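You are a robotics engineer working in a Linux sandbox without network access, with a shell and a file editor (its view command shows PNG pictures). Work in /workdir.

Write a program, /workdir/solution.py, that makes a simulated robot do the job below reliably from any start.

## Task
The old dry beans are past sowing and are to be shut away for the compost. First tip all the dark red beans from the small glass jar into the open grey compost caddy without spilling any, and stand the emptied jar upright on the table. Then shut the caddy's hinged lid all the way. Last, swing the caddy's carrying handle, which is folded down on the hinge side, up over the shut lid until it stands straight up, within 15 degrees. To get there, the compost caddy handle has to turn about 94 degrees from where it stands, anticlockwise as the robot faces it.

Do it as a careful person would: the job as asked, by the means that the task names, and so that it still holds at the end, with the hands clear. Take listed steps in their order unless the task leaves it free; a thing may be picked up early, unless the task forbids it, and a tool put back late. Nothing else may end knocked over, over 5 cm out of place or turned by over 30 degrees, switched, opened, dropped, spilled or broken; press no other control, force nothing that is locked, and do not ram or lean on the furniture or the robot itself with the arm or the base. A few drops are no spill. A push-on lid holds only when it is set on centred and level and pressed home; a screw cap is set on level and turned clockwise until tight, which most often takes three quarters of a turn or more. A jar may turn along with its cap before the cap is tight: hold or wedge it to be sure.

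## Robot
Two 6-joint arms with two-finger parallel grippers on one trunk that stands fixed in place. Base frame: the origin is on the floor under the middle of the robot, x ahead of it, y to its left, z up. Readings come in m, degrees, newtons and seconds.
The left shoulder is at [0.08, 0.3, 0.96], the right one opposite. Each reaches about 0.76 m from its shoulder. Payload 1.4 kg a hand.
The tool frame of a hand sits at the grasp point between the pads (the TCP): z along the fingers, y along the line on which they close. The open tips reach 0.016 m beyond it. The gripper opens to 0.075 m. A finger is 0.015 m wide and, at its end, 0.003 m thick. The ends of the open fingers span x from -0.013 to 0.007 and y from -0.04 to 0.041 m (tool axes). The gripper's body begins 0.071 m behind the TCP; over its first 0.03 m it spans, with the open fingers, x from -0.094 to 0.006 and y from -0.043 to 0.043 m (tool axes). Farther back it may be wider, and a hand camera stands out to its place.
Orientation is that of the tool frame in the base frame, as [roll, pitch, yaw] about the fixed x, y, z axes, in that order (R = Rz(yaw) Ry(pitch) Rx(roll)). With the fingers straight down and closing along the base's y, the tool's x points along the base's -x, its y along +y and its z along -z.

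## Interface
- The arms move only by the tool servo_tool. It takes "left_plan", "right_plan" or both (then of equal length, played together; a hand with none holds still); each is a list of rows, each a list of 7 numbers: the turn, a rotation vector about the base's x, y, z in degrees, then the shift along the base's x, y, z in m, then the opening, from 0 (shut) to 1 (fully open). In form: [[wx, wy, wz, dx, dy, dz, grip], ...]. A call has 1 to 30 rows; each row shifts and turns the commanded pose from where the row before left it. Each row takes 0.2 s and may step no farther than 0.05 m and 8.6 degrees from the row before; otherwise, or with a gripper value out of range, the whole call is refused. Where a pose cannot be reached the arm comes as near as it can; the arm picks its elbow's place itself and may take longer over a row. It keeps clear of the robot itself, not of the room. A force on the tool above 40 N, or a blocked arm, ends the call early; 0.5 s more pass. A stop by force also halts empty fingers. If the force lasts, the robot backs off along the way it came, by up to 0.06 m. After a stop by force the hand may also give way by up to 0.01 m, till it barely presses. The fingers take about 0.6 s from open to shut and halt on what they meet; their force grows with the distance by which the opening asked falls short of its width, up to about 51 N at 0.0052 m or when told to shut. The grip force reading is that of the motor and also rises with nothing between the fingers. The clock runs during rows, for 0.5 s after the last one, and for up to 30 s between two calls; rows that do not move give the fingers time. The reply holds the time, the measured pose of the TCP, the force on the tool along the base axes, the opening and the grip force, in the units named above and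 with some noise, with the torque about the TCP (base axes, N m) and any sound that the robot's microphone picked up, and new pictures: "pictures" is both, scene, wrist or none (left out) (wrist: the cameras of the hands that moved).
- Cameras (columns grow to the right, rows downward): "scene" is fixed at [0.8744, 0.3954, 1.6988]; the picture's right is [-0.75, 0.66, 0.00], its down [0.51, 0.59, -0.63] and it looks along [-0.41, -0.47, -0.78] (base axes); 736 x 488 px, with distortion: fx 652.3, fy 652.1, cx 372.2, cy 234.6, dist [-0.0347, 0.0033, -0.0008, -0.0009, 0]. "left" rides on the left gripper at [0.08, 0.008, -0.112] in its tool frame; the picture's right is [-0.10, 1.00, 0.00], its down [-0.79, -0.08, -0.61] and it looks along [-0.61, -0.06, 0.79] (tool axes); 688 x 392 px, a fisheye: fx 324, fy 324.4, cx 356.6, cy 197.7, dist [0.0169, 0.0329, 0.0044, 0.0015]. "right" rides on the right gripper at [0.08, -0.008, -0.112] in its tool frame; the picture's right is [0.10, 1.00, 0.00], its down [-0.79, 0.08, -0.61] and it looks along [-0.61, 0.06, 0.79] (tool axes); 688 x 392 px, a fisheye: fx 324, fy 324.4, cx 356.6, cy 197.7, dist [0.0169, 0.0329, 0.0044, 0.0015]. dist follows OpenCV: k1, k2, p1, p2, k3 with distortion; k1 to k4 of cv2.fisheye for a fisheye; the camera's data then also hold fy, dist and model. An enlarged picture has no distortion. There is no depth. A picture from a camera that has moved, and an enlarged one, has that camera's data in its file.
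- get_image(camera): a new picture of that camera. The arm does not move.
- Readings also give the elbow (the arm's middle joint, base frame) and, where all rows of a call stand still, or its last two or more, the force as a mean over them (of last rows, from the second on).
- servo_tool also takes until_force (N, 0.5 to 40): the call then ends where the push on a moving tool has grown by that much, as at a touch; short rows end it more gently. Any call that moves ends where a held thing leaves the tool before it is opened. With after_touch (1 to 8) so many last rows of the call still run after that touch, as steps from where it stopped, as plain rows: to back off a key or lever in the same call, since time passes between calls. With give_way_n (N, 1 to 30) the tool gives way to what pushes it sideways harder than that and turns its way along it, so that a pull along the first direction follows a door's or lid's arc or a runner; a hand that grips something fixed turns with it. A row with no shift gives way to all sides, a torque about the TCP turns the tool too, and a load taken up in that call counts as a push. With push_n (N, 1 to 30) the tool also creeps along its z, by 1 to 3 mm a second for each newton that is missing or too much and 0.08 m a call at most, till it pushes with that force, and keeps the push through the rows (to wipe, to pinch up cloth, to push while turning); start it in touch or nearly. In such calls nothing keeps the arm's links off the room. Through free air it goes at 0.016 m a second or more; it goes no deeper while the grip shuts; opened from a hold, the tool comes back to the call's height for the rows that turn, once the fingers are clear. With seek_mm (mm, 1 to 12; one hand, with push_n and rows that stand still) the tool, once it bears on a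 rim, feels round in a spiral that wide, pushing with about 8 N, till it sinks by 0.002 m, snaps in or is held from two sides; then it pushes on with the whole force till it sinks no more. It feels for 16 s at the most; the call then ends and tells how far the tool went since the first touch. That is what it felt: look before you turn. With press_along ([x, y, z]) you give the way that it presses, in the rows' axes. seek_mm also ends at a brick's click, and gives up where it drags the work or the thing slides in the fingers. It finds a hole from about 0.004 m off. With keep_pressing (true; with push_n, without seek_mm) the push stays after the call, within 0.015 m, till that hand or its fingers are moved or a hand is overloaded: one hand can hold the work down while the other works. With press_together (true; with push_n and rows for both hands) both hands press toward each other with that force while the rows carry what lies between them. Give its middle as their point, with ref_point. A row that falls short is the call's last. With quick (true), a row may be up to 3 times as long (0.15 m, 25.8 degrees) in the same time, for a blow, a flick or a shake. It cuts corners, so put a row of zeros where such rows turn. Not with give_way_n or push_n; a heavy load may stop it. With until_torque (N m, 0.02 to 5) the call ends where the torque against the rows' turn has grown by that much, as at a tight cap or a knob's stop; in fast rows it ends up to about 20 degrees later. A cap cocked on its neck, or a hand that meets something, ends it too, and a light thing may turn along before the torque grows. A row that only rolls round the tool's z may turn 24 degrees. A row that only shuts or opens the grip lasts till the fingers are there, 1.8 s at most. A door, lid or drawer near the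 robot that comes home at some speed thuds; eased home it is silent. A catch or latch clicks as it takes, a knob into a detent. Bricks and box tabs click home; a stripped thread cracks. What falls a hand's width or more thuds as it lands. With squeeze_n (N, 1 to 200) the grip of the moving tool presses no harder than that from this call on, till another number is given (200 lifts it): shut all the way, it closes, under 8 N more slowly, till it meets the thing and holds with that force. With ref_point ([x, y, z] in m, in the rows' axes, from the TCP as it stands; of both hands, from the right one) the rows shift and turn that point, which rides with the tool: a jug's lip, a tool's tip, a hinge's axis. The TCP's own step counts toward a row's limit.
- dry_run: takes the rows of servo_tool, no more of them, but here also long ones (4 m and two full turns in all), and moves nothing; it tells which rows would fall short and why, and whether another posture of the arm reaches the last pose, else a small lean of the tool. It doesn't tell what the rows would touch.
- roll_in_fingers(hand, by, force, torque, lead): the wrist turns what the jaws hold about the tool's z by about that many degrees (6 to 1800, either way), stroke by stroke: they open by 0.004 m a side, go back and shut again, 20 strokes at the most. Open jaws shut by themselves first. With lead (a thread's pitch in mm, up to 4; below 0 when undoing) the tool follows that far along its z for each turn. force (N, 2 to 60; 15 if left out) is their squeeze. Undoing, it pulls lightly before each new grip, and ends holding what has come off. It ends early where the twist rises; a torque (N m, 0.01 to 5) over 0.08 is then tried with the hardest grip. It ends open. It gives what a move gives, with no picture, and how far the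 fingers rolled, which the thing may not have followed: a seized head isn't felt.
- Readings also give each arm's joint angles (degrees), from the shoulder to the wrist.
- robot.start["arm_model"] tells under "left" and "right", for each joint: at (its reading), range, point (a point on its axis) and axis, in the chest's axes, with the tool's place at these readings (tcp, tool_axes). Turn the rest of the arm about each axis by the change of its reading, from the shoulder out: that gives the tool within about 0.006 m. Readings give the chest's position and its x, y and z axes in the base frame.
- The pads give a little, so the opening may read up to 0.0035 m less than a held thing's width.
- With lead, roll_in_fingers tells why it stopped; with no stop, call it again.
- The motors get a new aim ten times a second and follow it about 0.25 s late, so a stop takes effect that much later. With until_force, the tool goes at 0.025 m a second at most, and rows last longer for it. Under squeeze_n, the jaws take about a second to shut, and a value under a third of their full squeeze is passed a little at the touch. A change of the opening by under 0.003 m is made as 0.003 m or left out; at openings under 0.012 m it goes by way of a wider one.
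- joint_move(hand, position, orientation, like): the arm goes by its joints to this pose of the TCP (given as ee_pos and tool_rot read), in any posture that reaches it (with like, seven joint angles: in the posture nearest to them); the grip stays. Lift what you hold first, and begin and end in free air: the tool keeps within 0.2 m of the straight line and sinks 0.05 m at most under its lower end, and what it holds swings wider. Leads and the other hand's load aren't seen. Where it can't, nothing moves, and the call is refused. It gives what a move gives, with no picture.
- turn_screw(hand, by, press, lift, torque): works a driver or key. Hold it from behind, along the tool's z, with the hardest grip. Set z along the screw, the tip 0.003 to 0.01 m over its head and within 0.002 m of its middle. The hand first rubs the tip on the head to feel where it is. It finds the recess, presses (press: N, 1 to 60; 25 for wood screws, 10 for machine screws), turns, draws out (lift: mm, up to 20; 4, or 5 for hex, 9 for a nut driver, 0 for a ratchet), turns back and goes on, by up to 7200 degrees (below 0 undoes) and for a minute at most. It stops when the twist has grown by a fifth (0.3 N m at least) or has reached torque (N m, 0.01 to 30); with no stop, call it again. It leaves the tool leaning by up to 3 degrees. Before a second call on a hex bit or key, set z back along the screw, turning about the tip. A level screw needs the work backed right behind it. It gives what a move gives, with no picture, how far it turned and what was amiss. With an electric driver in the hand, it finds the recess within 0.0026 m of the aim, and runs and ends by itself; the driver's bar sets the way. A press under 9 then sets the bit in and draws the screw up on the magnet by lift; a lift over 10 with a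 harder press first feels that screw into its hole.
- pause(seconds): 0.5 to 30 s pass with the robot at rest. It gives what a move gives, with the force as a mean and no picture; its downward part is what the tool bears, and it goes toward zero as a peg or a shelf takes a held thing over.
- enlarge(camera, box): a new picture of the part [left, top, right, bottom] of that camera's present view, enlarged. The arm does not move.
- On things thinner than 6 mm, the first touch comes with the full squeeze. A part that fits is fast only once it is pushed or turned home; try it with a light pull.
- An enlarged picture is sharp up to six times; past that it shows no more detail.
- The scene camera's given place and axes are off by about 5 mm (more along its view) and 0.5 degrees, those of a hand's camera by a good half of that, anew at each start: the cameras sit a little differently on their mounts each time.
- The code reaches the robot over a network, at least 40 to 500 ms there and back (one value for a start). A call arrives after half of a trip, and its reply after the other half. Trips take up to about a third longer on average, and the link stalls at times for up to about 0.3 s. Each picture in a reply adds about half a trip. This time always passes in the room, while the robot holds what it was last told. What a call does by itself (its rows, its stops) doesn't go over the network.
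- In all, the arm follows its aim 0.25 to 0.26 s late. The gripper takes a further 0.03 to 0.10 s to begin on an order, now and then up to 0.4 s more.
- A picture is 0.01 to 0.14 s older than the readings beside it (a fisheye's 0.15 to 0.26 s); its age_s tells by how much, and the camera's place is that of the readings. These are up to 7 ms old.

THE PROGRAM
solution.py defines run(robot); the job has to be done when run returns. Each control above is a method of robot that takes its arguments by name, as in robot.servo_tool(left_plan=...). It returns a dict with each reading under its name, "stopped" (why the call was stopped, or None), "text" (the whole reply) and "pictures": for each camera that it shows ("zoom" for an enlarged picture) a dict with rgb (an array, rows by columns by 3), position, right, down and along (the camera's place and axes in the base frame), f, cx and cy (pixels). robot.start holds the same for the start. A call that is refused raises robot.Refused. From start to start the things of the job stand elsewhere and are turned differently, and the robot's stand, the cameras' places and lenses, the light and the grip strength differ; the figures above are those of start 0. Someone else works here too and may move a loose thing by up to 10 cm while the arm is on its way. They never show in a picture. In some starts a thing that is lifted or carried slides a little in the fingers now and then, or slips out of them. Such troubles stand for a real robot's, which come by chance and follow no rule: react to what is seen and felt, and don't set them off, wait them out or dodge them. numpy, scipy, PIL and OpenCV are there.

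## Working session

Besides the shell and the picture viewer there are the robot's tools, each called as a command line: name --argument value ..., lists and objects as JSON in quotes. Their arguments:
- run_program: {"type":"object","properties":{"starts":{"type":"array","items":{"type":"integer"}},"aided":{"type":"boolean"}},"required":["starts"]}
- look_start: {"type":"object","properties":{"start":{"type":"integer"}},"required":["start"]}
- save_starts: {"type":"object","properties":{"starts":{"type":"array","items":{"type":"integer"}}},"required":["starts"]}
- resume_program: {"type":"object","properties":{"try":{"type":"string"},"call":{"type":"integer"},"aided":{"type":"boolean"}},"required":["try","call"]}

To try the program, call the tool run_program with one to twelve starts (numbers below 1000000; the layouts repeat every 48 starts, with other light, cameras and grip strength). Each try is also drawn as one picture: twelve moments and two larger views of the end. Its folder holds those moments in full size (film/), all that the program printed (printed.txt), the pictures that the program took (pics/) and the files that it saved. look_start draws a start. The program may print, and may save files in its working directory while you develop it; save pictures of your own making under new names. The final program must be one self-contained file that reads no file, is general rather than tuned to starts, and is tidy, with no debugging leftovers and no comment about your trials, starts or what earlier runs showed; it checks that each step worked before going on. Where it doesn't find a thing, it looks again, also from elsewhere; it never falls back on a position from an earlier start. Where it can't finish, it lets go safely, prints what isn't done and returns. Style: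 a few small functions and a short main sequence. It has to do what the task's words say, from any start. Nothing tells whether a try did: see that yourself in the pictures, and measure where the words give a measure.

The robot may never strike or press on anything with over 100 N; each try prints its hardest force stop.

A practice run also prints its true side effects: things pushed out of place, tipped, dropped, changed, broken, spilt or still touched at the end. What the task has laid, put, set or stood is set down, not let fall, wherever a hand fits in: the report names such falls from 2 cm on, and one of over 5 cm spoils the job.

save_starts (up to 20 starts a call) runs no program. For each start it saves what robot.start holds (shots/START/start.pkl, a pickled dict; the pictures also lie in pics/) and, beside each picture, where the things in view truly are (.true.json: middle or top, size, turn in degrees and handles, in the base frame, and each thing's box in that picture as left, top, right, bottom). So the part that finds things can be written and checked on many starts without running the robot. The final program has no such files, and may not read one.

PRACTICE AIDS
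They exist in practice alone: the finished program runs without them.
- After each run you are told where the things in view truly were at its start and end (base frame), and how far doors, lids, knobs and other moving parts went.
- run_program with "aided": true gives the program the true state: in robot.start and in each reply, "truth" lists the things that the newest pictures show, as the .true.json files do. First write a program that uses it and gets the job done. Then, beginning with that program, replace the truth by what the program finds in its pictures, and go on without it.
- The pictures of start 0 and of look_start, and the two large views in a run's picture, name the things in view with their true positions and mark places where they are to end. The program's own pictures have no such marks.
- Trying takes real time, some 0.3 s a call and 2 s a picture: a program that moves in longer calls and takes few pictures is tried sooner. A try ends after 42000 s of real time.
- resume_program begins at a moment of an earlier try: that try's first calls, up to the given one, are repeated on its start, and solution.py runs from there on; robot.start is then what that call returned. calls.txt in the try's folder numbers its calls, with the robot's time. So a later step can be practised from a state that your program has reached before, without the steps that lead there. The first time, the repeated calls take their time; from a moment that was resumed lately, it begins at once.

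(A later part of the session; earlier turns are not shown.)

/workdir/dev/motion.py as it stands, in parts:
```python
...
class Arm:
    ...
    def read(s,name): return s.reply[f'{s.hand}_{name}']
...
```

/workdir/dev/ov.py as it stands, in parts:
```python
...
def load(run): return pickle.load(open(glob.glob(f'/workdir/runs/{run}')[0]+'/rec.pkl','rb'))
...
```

```bash
cd /workdir; wc -l solution.py; grep -n -E "open\(|np\.load|pickle|imwrite|imread|truth|\.save\(|start ?[0-9]{2,}|TODO|debug" solution.py; python -c "import ast;ast.parse(open('solution.py').read());print('ok')"; tail -60 solution.py
```

```text
1414 solution.py
ok
    arm, swing = scene.cheapest(lambda hand: plan_swing(hand, scene.caddy, scene.handle, solids))
    caddy = face_handle(scene, arm, swing[0])
    try:
        swing_handle(scene, arm, caddy, swing)
    finally:
        arm.grip(WIDE)
        arm.glide(arm.target @ shift(z=-0.07))
    if not handle_stands(scene):
        raise Hitch("the handle doesn't stand straight up")


# ---------------------------------------------------------------- the job

def clear_view(scene):
    scene.update(scene.view(picture=scene.robot.start["pictures"]["scene"]), ["caddy", "jar"])
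    scene.park()


def withdraw(scene):
    if scene.carrier:
        put_back(scene, scene.carrier)
    scene.park()


def note_slip(scene):
    """If the jar has slipped out, expect it under the hand, and lift the fingers clear of it."""
    arm = scene.carrier
    if arm and arm.has_lost_jar:
        scene.jar = standing(*(arm.pose @ arm.jar)[:2, 3])
        arm.jar, arm.load = None, 0.0
        arm.grip(0.015)
        arm.glide(shift(z=0.04) @ arm.target)


def persist(step, scene, patience=6):
    """Try a step until it works or its hitches have used up the patience; say whether it worked."""
    while patience > 0:
        try:
            note_slip(scene)
            step(scene)
            return True
        except (Hitch, scene.robot.Refused) as hitch:
            print(f"{step.__name__}: {hitch}")
            patience -= getattr(hitch, "weight", 1)
    return False


STEPS = [(clear_view, "moving the arms out of the camera's way"),
         (empty_jar, "tipping all the beans into the caddy and standing the jar on the table"),
         (shut_lid, "shutting the lid"),
         (raise_handle, "standing the handle straight up")]


def run(robot):
    scene = Scene(robot)
    for done, (step, _) in enumerate(STEPS):
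        if not persist(step, scene):
            print("Not done:", "; ".join(words for _, words in STEPS[done:]))
            break
    persist(withdraw, scene)
```

View /workdir/runs/052_start1138/film.png

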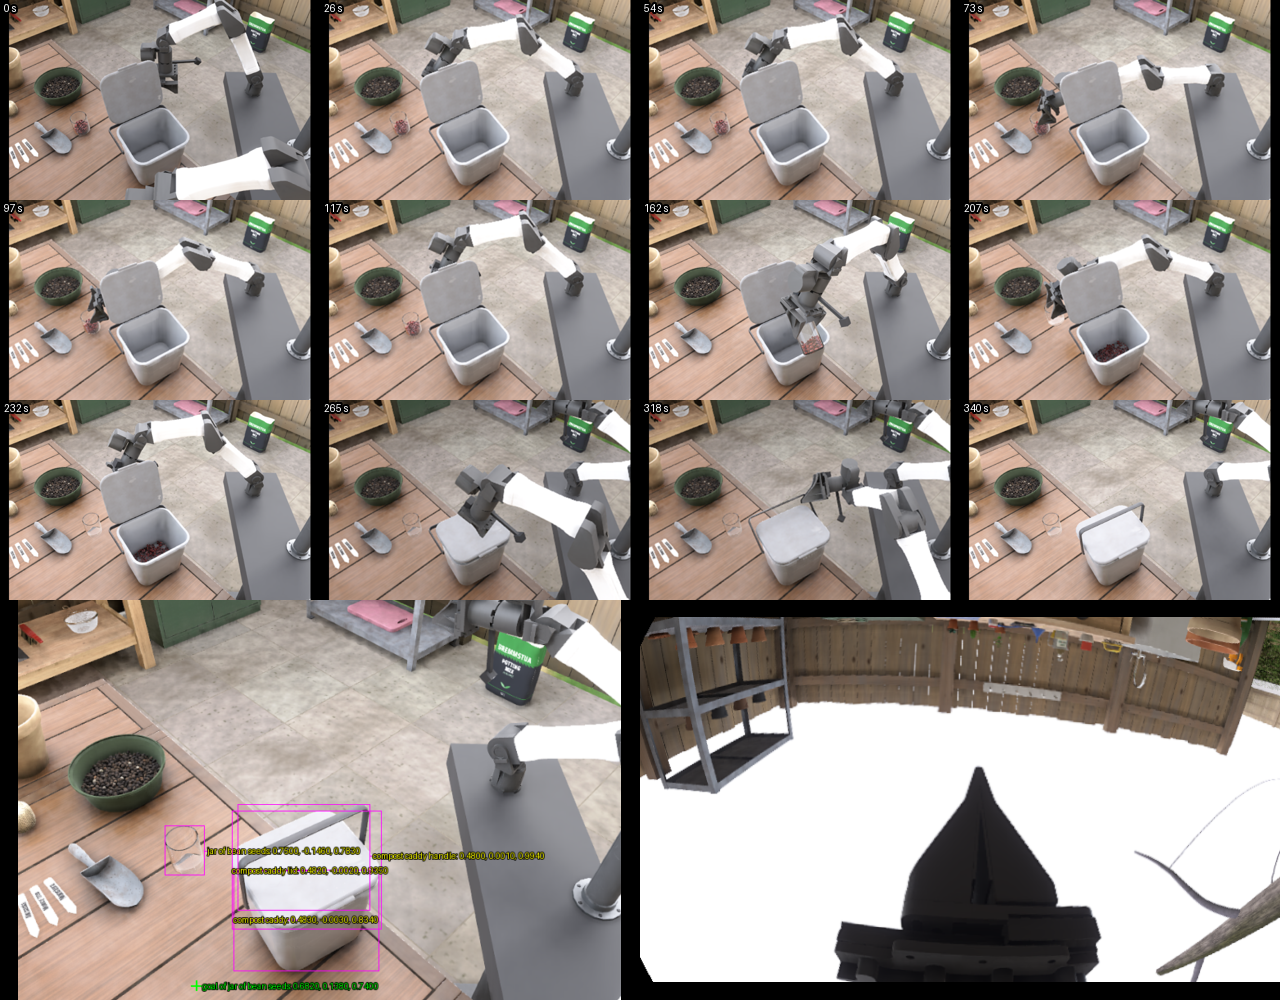

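```bash
cd /workdir; cut -c1-170 runs/052_start1138/calls.txt | head -50; ls runs/052_start1138/pics | grep png | head -30; grep -n -B22 -A6 "doesn't stand where the hand expects" solution.py
```

```text
1 9.7 s servo_tool
2 10.6 s joint_move
3 16.1 s servo_tool
4 17.0 s joint_move
5 17.3 s get_image
6 19.7 s servo_tool
7 25.9 s servo_tool
8 26.1 s get_image
9 27.0 s get_image
10 32.8 s servo_tool
11 34.2 s servo_tool
12 35.4 s servo_tool
13 35.6 s get_image
14 38.0 s servo_tool
15 38.3 s get_image
16 40.5 s servo_tool
17 40.8 s get_image
18 42.5 s servo_tool
19 45.2 s servo_tool
20 47.3 s servo_tool
21 47.6 s get_image
22 50.0 s servo_tool
23 54.2 s servo_tool
24 54.4 s get_image
25 55.3 s get_image
26 61.0 s servo_tool
27 62.3 s servo_tool
28 63.5 s servo_tool
29 64.6 s servo_tool
30 64.9 s get_image
31 67.3 s servo_tool
32 68.4 s servo_tool
33 68.6 s get_image
34 70.7 s servo_tool
35 71.9 s servo_tool
36 73.1 s servo_tool
37 74.3 s servo_tool
38 75.5 s servo_tool
39 76.6 s servo_tool
40 76.9 s get_image
41 78.4 s servo_tool
42 79.5 s servo_tool
43 80.7 s servo_tool
44 81.8 s servo_tool
45 83.0 s servo_tool
46 84.4 s servo_tool
47 85.6 s servo_tool
48 87.1 s servo_tool
49 88.5 s servo_tool
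50 88.7 s get_image
000_left.png
000_right.png
000_scene.png
007_scene.png
011_scene.png
012_right.png
017_right.png
020_right.png
022_right.png
027_scene.png
031_scene.png
032_right.png
038_right.png
042_right.png
050_right.png
062_right.png
078_scene.png
082_scene.png
083_right.png
088_right.png
091_right.png
094_right.png
098_right.png
104_right.png
109_scene.png
110_right.png
125_right.png
140_right.png
141_scene.png
142_scene.png
1047-
1048-    def park(self, but=None):
1049-        for arm in self.arms:
1050-            if arm is not but:
1051-                arm.park(self.solids())
1052-
1053-    def cheapest(self, plan):
1054-        """The arm for which plan(hand) costs least, and that plan; the other arm makes way."""
1055-        arm, (poses, cost) = min(((arm, plan(arm.hand)) for arm in self.arms), key=lambda pair: pair[1][1])
1056-        if cost > 60:
1057-            raise Hitch("neither arm reaches there")
1058-        self.park(but=arm)
1059-        return arm, poses
1060-
1061-
1062-# ---------------------------------------------------------------- the jar
1063-
1064-def sight_jar(scene, view, guess, slack):
1065-    """Where the standing jar is, as a hand's own camera sees it; without its beans it shows less clearly."""
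1066-    solids = scene.solids(handle=False, jar=False)
1067-    pose, score = fit_jar(view, guess, solids, [slack, slack, min(slack, 0.025)], [0.06, 0.06, 0])
1068-    if score < (0.33 if scene.pours else 0.55):
1069:        raise Hitch("the jar doesn't stand where the hand expects it")
1070-    return frame(place(pose, 0.06 * UP[None])[0] - 0.06 * UP)
1071-
1072-
1073-def between_pads(jar):
1074-    """A jar's pose in the tool frame, lined up as the pads hold it, with its x pointing away from the hand."""
1075-    middle, axis = place(jar, 0.06 * UP[None])[0] * [1, 0, 1], unit(jar[:3, 2] * [1, 0, 1])
--
1165-    arm.relax()
1166-    let_go(arm)
1167-
1168-
1169-def pick_up(scene):
1170-    """Lift the jar; one that only the fingertips reach is first stood nearer and taken again."""
1171-    arm = take_jar(scene)
1172-    if inverse(arm.jar)[0, 3] < -0.01:
1173-        scene.jar = plan_rest(arm.hand, scene.jar, inverse(side_grip(0, rad(24), 0.062, 0.015)), scene.solids())
1174-        set_down(scene, arm)
1175-        arm = take_jar(scene)
1176-    arm.glide(shift(z=0.03) @ backed(arm.target, 0.015))
1177-    return arm
1178-
1179-
1180-def sight_caddy(scene, arm, view, guess, slack):
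1181-    """The caddy's pose as the hand's own camera sees it."""
1182-    held = [] if arm.jar is None else jar_solids(arm.pose @ arm.jar)
1183-    pose, score = fit_near_caddy(view, guess, scene.lid, scene.handle, slack, held)
1184-    if score < 0.7:
1185-        pose, score = fit_near_caddy(view, pose, scene.lid, scene.handle, slack / 3, held)
1186-    if score < 0.47:
1187:        raise Hitch("the caddy doesn't stand where the hand expects it")
1188-    return pose
1189-
1190-
1191-def lined_up(caddy, seen, point):
1192-    """The caddy's pose, shifted so that a point of it lies where it was seen."""
1193-    return frame(place(seen, point[None])[0] - place(caddy, point[None])[0]) @ caddy
```

```bash
cd /workdir; cat > /tmp/m1138.py <<'E'
from PIL import Image, ImageDraw
d='runs/052_start1138/pics/'
W=Image.new('RGB',(1720,392*2+10))
for i,n in enumerate(['000_scene','011_scene','027_scene','031_scene']):
    im=Image.open(d+n+'.png').convert('RGB').crop((140,250,260,360)).resize((428,392),Image.LANCZOS)
    ImageDraw.Draw(im).text((4,4),n,fill='yellow'); W.paste(im,(i*430,0))
for i,n in enumerate(['017_right','020_right','022_right','038_right']):
    im=Image.open(d+n+'.png').convert('RGB').crop((130,0,558,392))
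    ImageDraw.Draw(im).text((4,4),n,fill='yellow'); W.paste(im,(i*430,400))
W.save('/tmp/m1138.png')
E
python /tmp/m1138.py; grep -rn -i "goal" dev/*.md dev/*.txt 2>/dev/null | head; python - <<'E'
import json,glob
for f in sorted(glob.glob('/workdir/shots/*/pics/000_scene.true.json'))[:4]:
    print(f, str(json.load(open(f)))[:1200]); print()
E
```

```text
/workdir/shots/0/pics/000_scene.true.json {'time_s': 0.0, 'things': [{'name': 'jar of bean seeds', 'centre': [0.759, -0.207, 0.783], 'size': [0.068, 0.066, 0.085], 'yaw': -17.0, 'tilt': 0, 'foot_top_z': [0.74, 0.825], 'box': [150, 312, 204, 374]}, {'name': 'compost caddy', 'centre': [0.521, 0.096, 0.834], 'size': [0.216, 0.19, 0.188], 'yaw': -178.0, 'tilt': 0, 'foot_top_z': [0.74, 0.928], 'box': [328, 264, 515, 462]}, {'name': 'patio table', 'top': [0.647, 0.173, 0.74], 'size': [2.08, 0.69], 'yaw': -45.0}, {'name': 'compost caddy lid', 'centre': [0.525, -0.035, 1.019], 'handles': [[0.526, -0.064, 1.115]], 'moves': 'turns', 'axis': [1.0, 0.03, 0.0], 'pivot': [0.524, 0.001, 0.929], 'now': 108.0, 'shut_open': [0.0, 108.0], 'box': [278, 152, 423, 328]}, {'name': 'compost caddy handle', 'centre': [0.524, 0.002, 0.893], 'handles': [[0.525, -0.031, 0.891]], 'moves': 'turns', 'axis': [-1.0, -0.03, 0.0], 'pivot': [0.521, 0.096, 0.9], 'now': -94.0, 'shut_open': [-94.0, 94.0], 'box': [301, 253, 435, 404]}, {'name': 'garden trowel', 'centre': [0.577, 0.428, 0.755], 'size': [0.29, 0.07, 0.03], 'yaw': -37.0, 'tilt': 0, 'foot_top_z': [0.74, 0.77]}, {'name': 'watering can', 'centre': [0.262, 0.601, 0.846], 'size': [0.321, 0.104, 0.211], '

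/workdir/shots/1/pics/000_scene.true.json {'time_s': 0.0, 'things': [{'name': 'jar of bean seeds', 'centre': [0.732, -0.159, 0.783], 'size': [0.068, 0.066, 0.085], 'yaw': 53.0, 'tilt': 0, 'foot_top_z': [0.74, 0.825], 'box': [204, 286, 251, 343]}, {'name': 'compost caddy', 'centre': [0.618, 0.129, 0.834], 'size': [0.216, 0.19, 0.188], 'yaw': -167.0, 'tilt': 0, 'foot_top_z': [0.74, 0.928], 'box': [304, 265, 473, 453]}, {'name': 'patio table', 'top': [0.718, 0.173, 0.74], 'size': [2.08, 0.69], 'yaw': -45.0}, {'name': 'compost caddy lid', 'centre': [0.648, 0.002, 1.019], 'handles': [[0.654, -0.026, 1.115]], 'moves': 'turns', 'axis': [0.97, 0.23, 0.0], 'pivot': [0.64, 0.036, 0.929], 'now': 108.0, 'shut_open': [0.0, 108.0], 'box': [244, 166, 370, 343]}, {'name': 'compost caddy handle', 'centre': [0.639, 0.038, 0.893], 'handles': [[0.647, 0.006, 0.891]], 'moves': 'turns', 'axis': [-0.97, -0.23, 0.0], 'pivot': [0.618, 0.129, 0.9], 'now': -94.0, 'shut_open': [-94.0, 94.0], 'box': [276, 260, 381, 407]}, {'name': 'garden trowel', 'centre': [0.647, 0.428, 0.755], 'size': [0.29, 0.07, 0.03], 'yaw': -37.0, 'tilt': 0, 'foot_top_z': [0.74, 0.77]}, {'name': 'sponge', 'centre': [0.152, 0.456, 0.756], 'corners': [[0.205, 0.446, 0.743], [0.14

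/workdir/shots/10/pics/000_scene.true.json {'time_s': 0.0, 'things': [{'name': 'jar of bean seeds', 'centre': [0.804, -0.183, 0.783], 'size': [0.068, 0.066, 0.085], 'yaw': 42.0, 'tilt': 0, 'foot_top_z': [0.74, 0.825], 'box': [150, 333, 202, 400]}, {'name': 'compost caddy', 'centre': [0.57, 0.05, 0.834], 'size': [0.216, 0.19, 0.188], 'yaw': -128.0, 'tilt': 0, 'foot_top_z': [0.74, 0.928], 'box': [282, 297, 453, 494]}, {'name': 'compost caddy lid', 'centre': [0.672, -0.031, 1.019], 'handles': [[0.695, -0.049, 1.115]], 'moves': 'turns', 'axis': [0.62, 0.78, 0.0], 'pivot': [0.644, -0.009, 0.929], 'now': 108.0, 'shut_open': [0.0, 108.0], 'box': [208, 189, 322, 389]}, {'name': 'compost caddy handle', 'centre': [0.643, -0.009, 0.893], 'handles': [[0.669, -0.029, 0.891]], 'moves': 'turns', 'axis': [-0.62, -0.78, 0.0], 'pivot': [0.57, 0.05, 0.9], 'now': -94.0, 'shut_open': [-94.0, 94.0], 'box': [249, 301, 350, 445]}, {'name': 'garden trowel', 'centre': [0.647, 0.358, 0.755], 'size': [0.29, 0.07, 0.03], 'yaw': -37.0, 'tilt': 0, 'foot_top_z': [0.74, 0.77]}, {'name': 'watering can', 'centre': [0.332, 0.53, 0.846], 'size': [0.321, 0.104, 0.211], 'yaw': 135.0, 'tilt': 0, 'foot_top_z': [0.74, 0.951], 'handles': [[0.283, 0.58, 0.942]]}, {'n

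/workdir/shots/11/pics/000_scene.true.json {'time_s': 0.0, 'things': [{'name': 'jar of bean seeds', 'centre': [0.75, 0.001, 0.783], 'size': [0.068, 0.066, 0.085], 'yaw': 148.0, 'tilt': 0, 'foot_top_z': [0.74, 0.825], 'box': [196, 252, 249, 312]}, {'name': 'compost caddy', 'centre': [0.579, 0.181, 0.834], 'size': [0.216, 0.19, 0.188], 'yaw': -163.0, 'tilt': 0, 'foot_top_z': [0.74, 0.928], 'box': [242, 248, 420, 441]}, {'name': 'patio table', 'top': [0.718, 0.173, 0.74], 'size': [2.08, 0.69], 'yaw': -45.0}, {'name': 'compost caddy lid', 'centre': [0.617, 0.056, 1.019], 'handles': [[0.626, 0.028, 1.115]], 'moves': 'turns', 'axis': [0.96, 0.29, 0.0], 'pivot': [0.607, 0.09, 0.929], 'now': 108.0, 'shut_open': [0.0, 108.0], 'box': [195, 126, 373, 288]}, {'name': 'compost caddy handle', 'centre': [0.606, 0.091, 0.893], 'handles': [[0.616, 0.059, 0.891]], 'moves': 'turns', 'axis': [-0.96, -0.29, 0.0], 'pivot': [0.579, 0.181, 0.9], 'now': -94.0, 'shut_open': [-94.0, 94.0], 'box': [225, 235, 415, 371]}, {'name': 'garden trowel', 'centre': [0.647, 0.428, 0.755], 'size': [0.29, 0.07, 0.03], 'yaw': -37.0, 'tilt': 0, 'foot_top_z': [0.74, 0.77]}, {'name': 'sponge', 'centre': [0.152, 0.456, 0.756], 'corners': [[0.205, 0.446, 0.743], [0.141,
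```

View /workdir/runs/052_start1144/film.png

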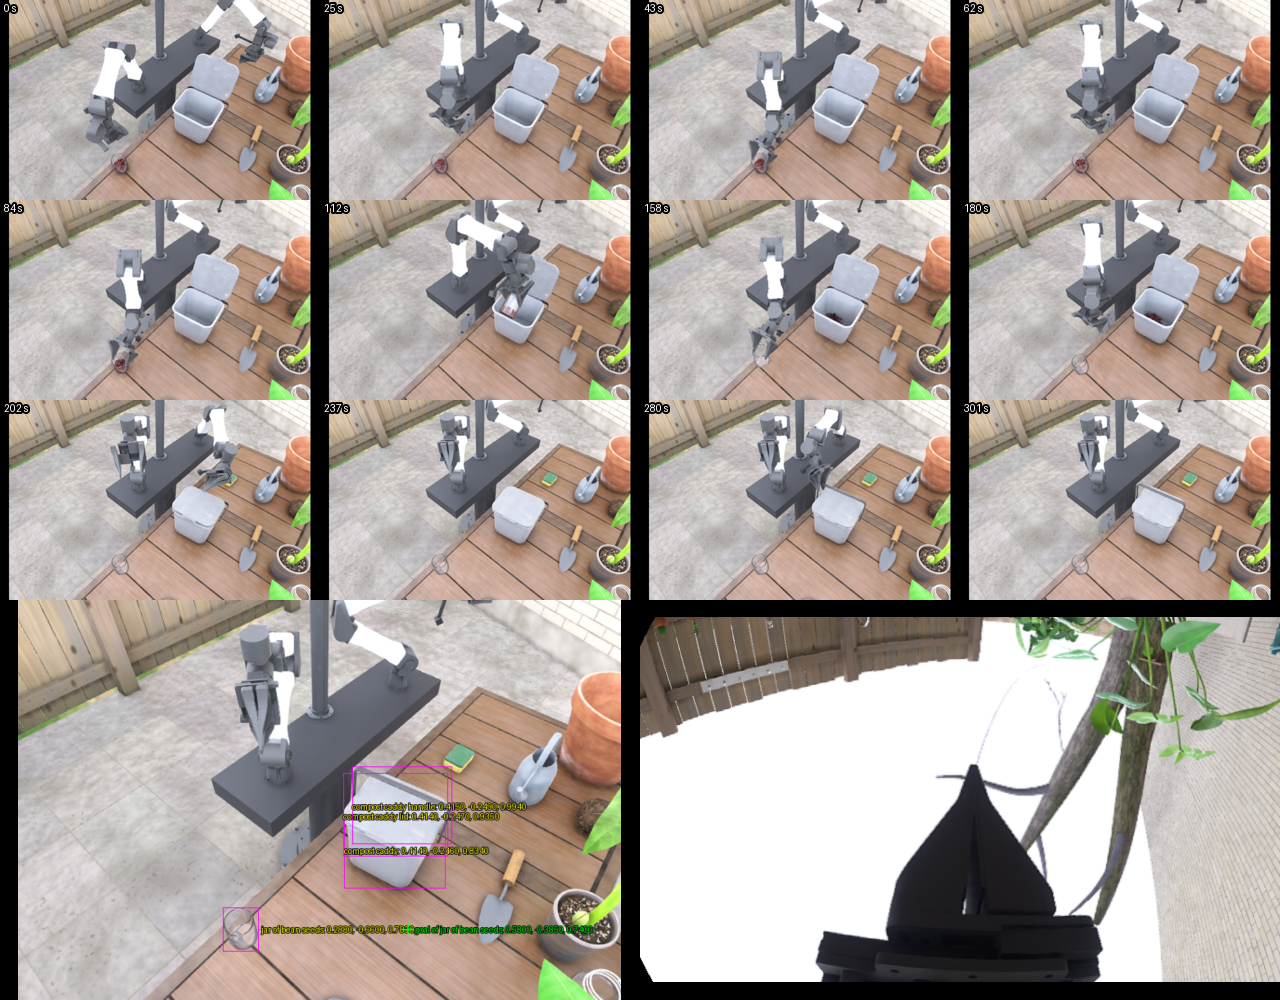

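View /workdir/runs/052_start1145/film.png

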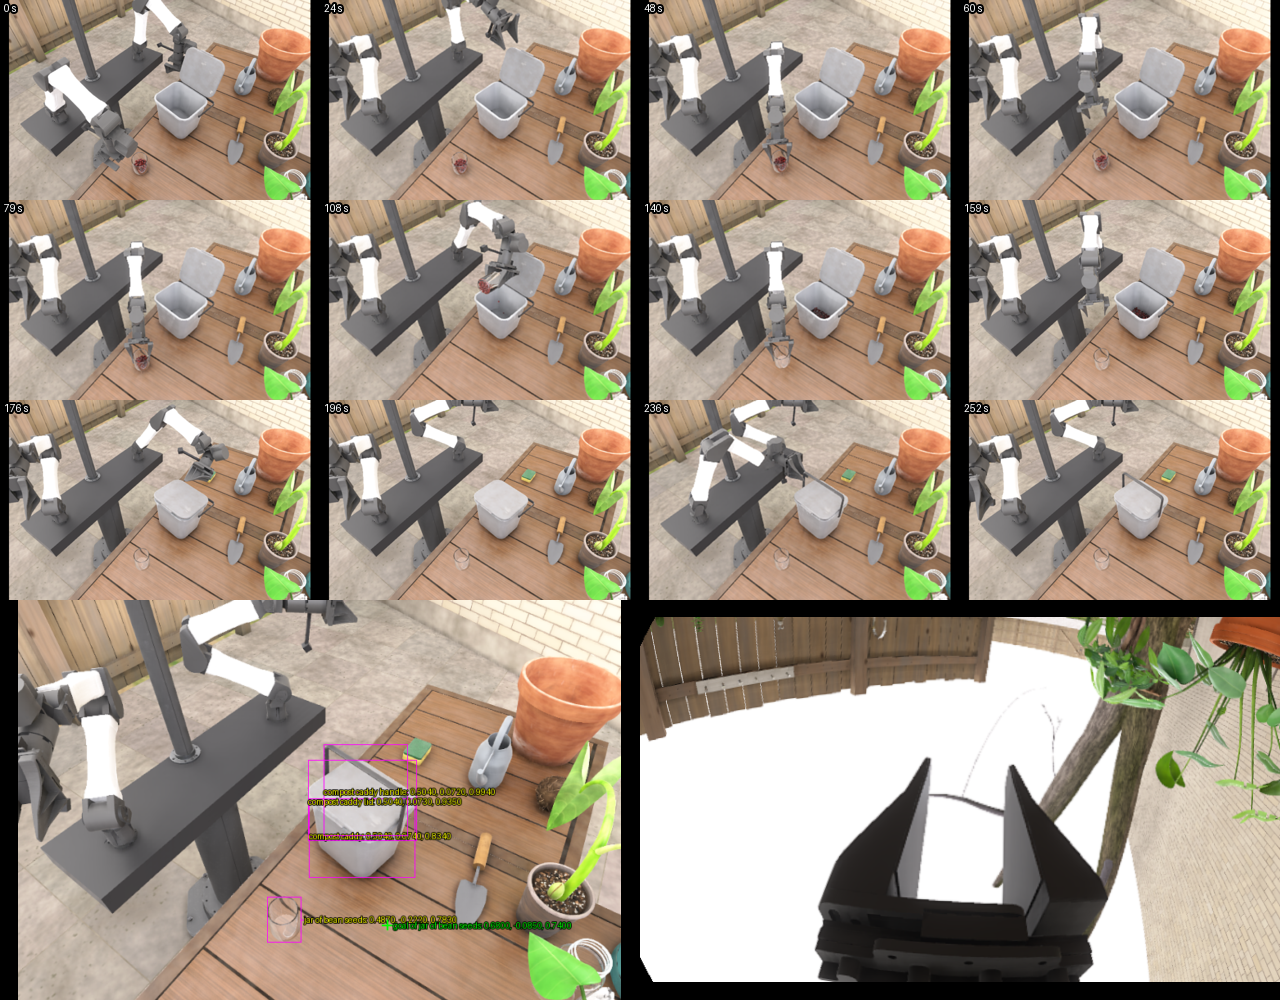

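View /tmp/m1138.png

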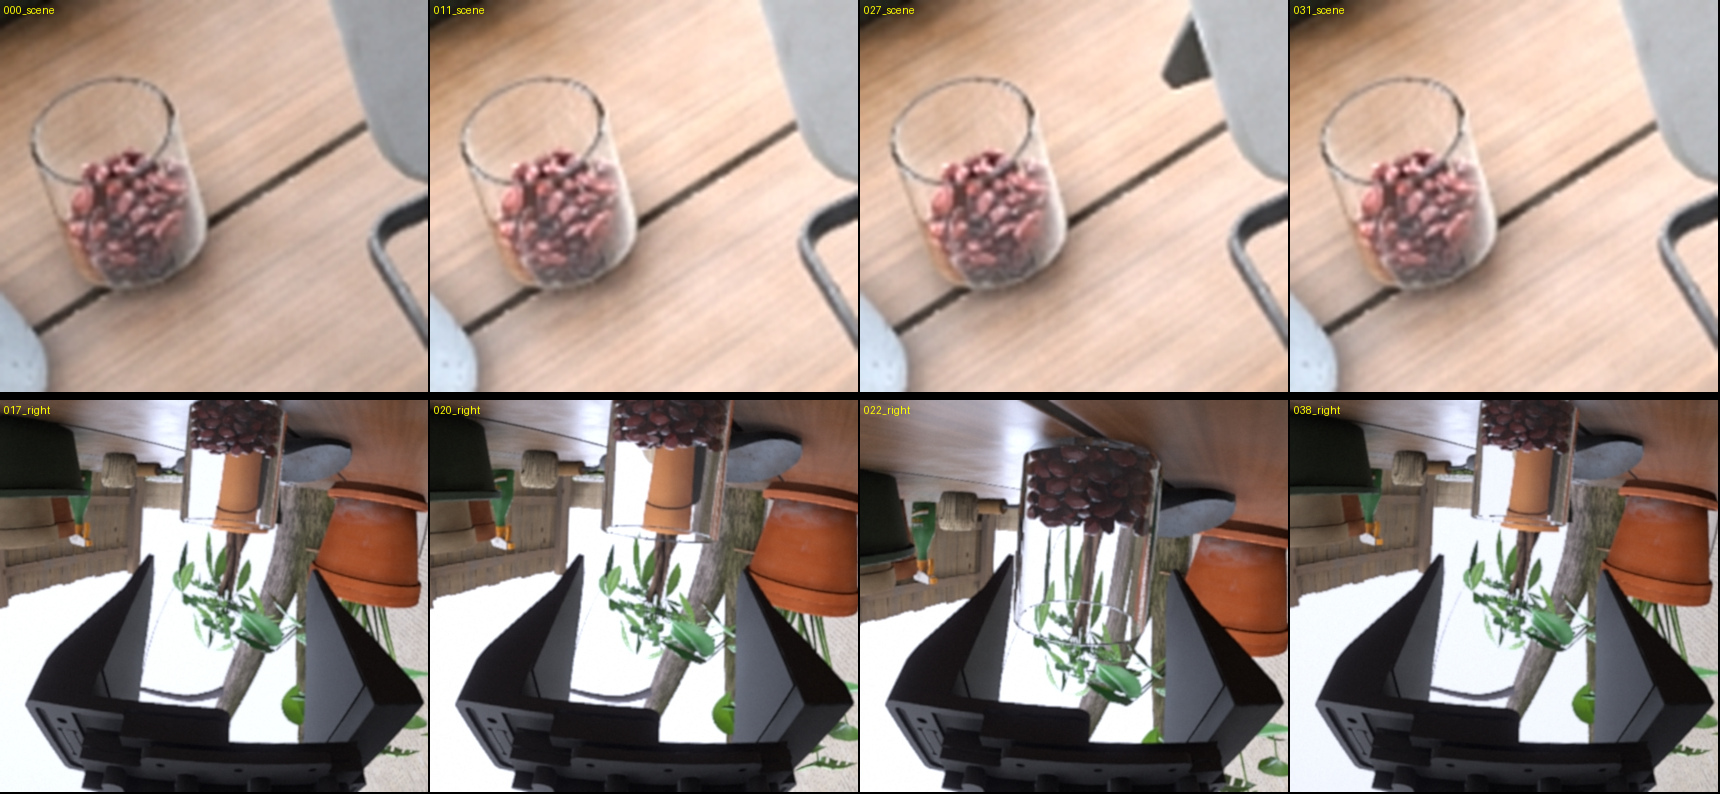

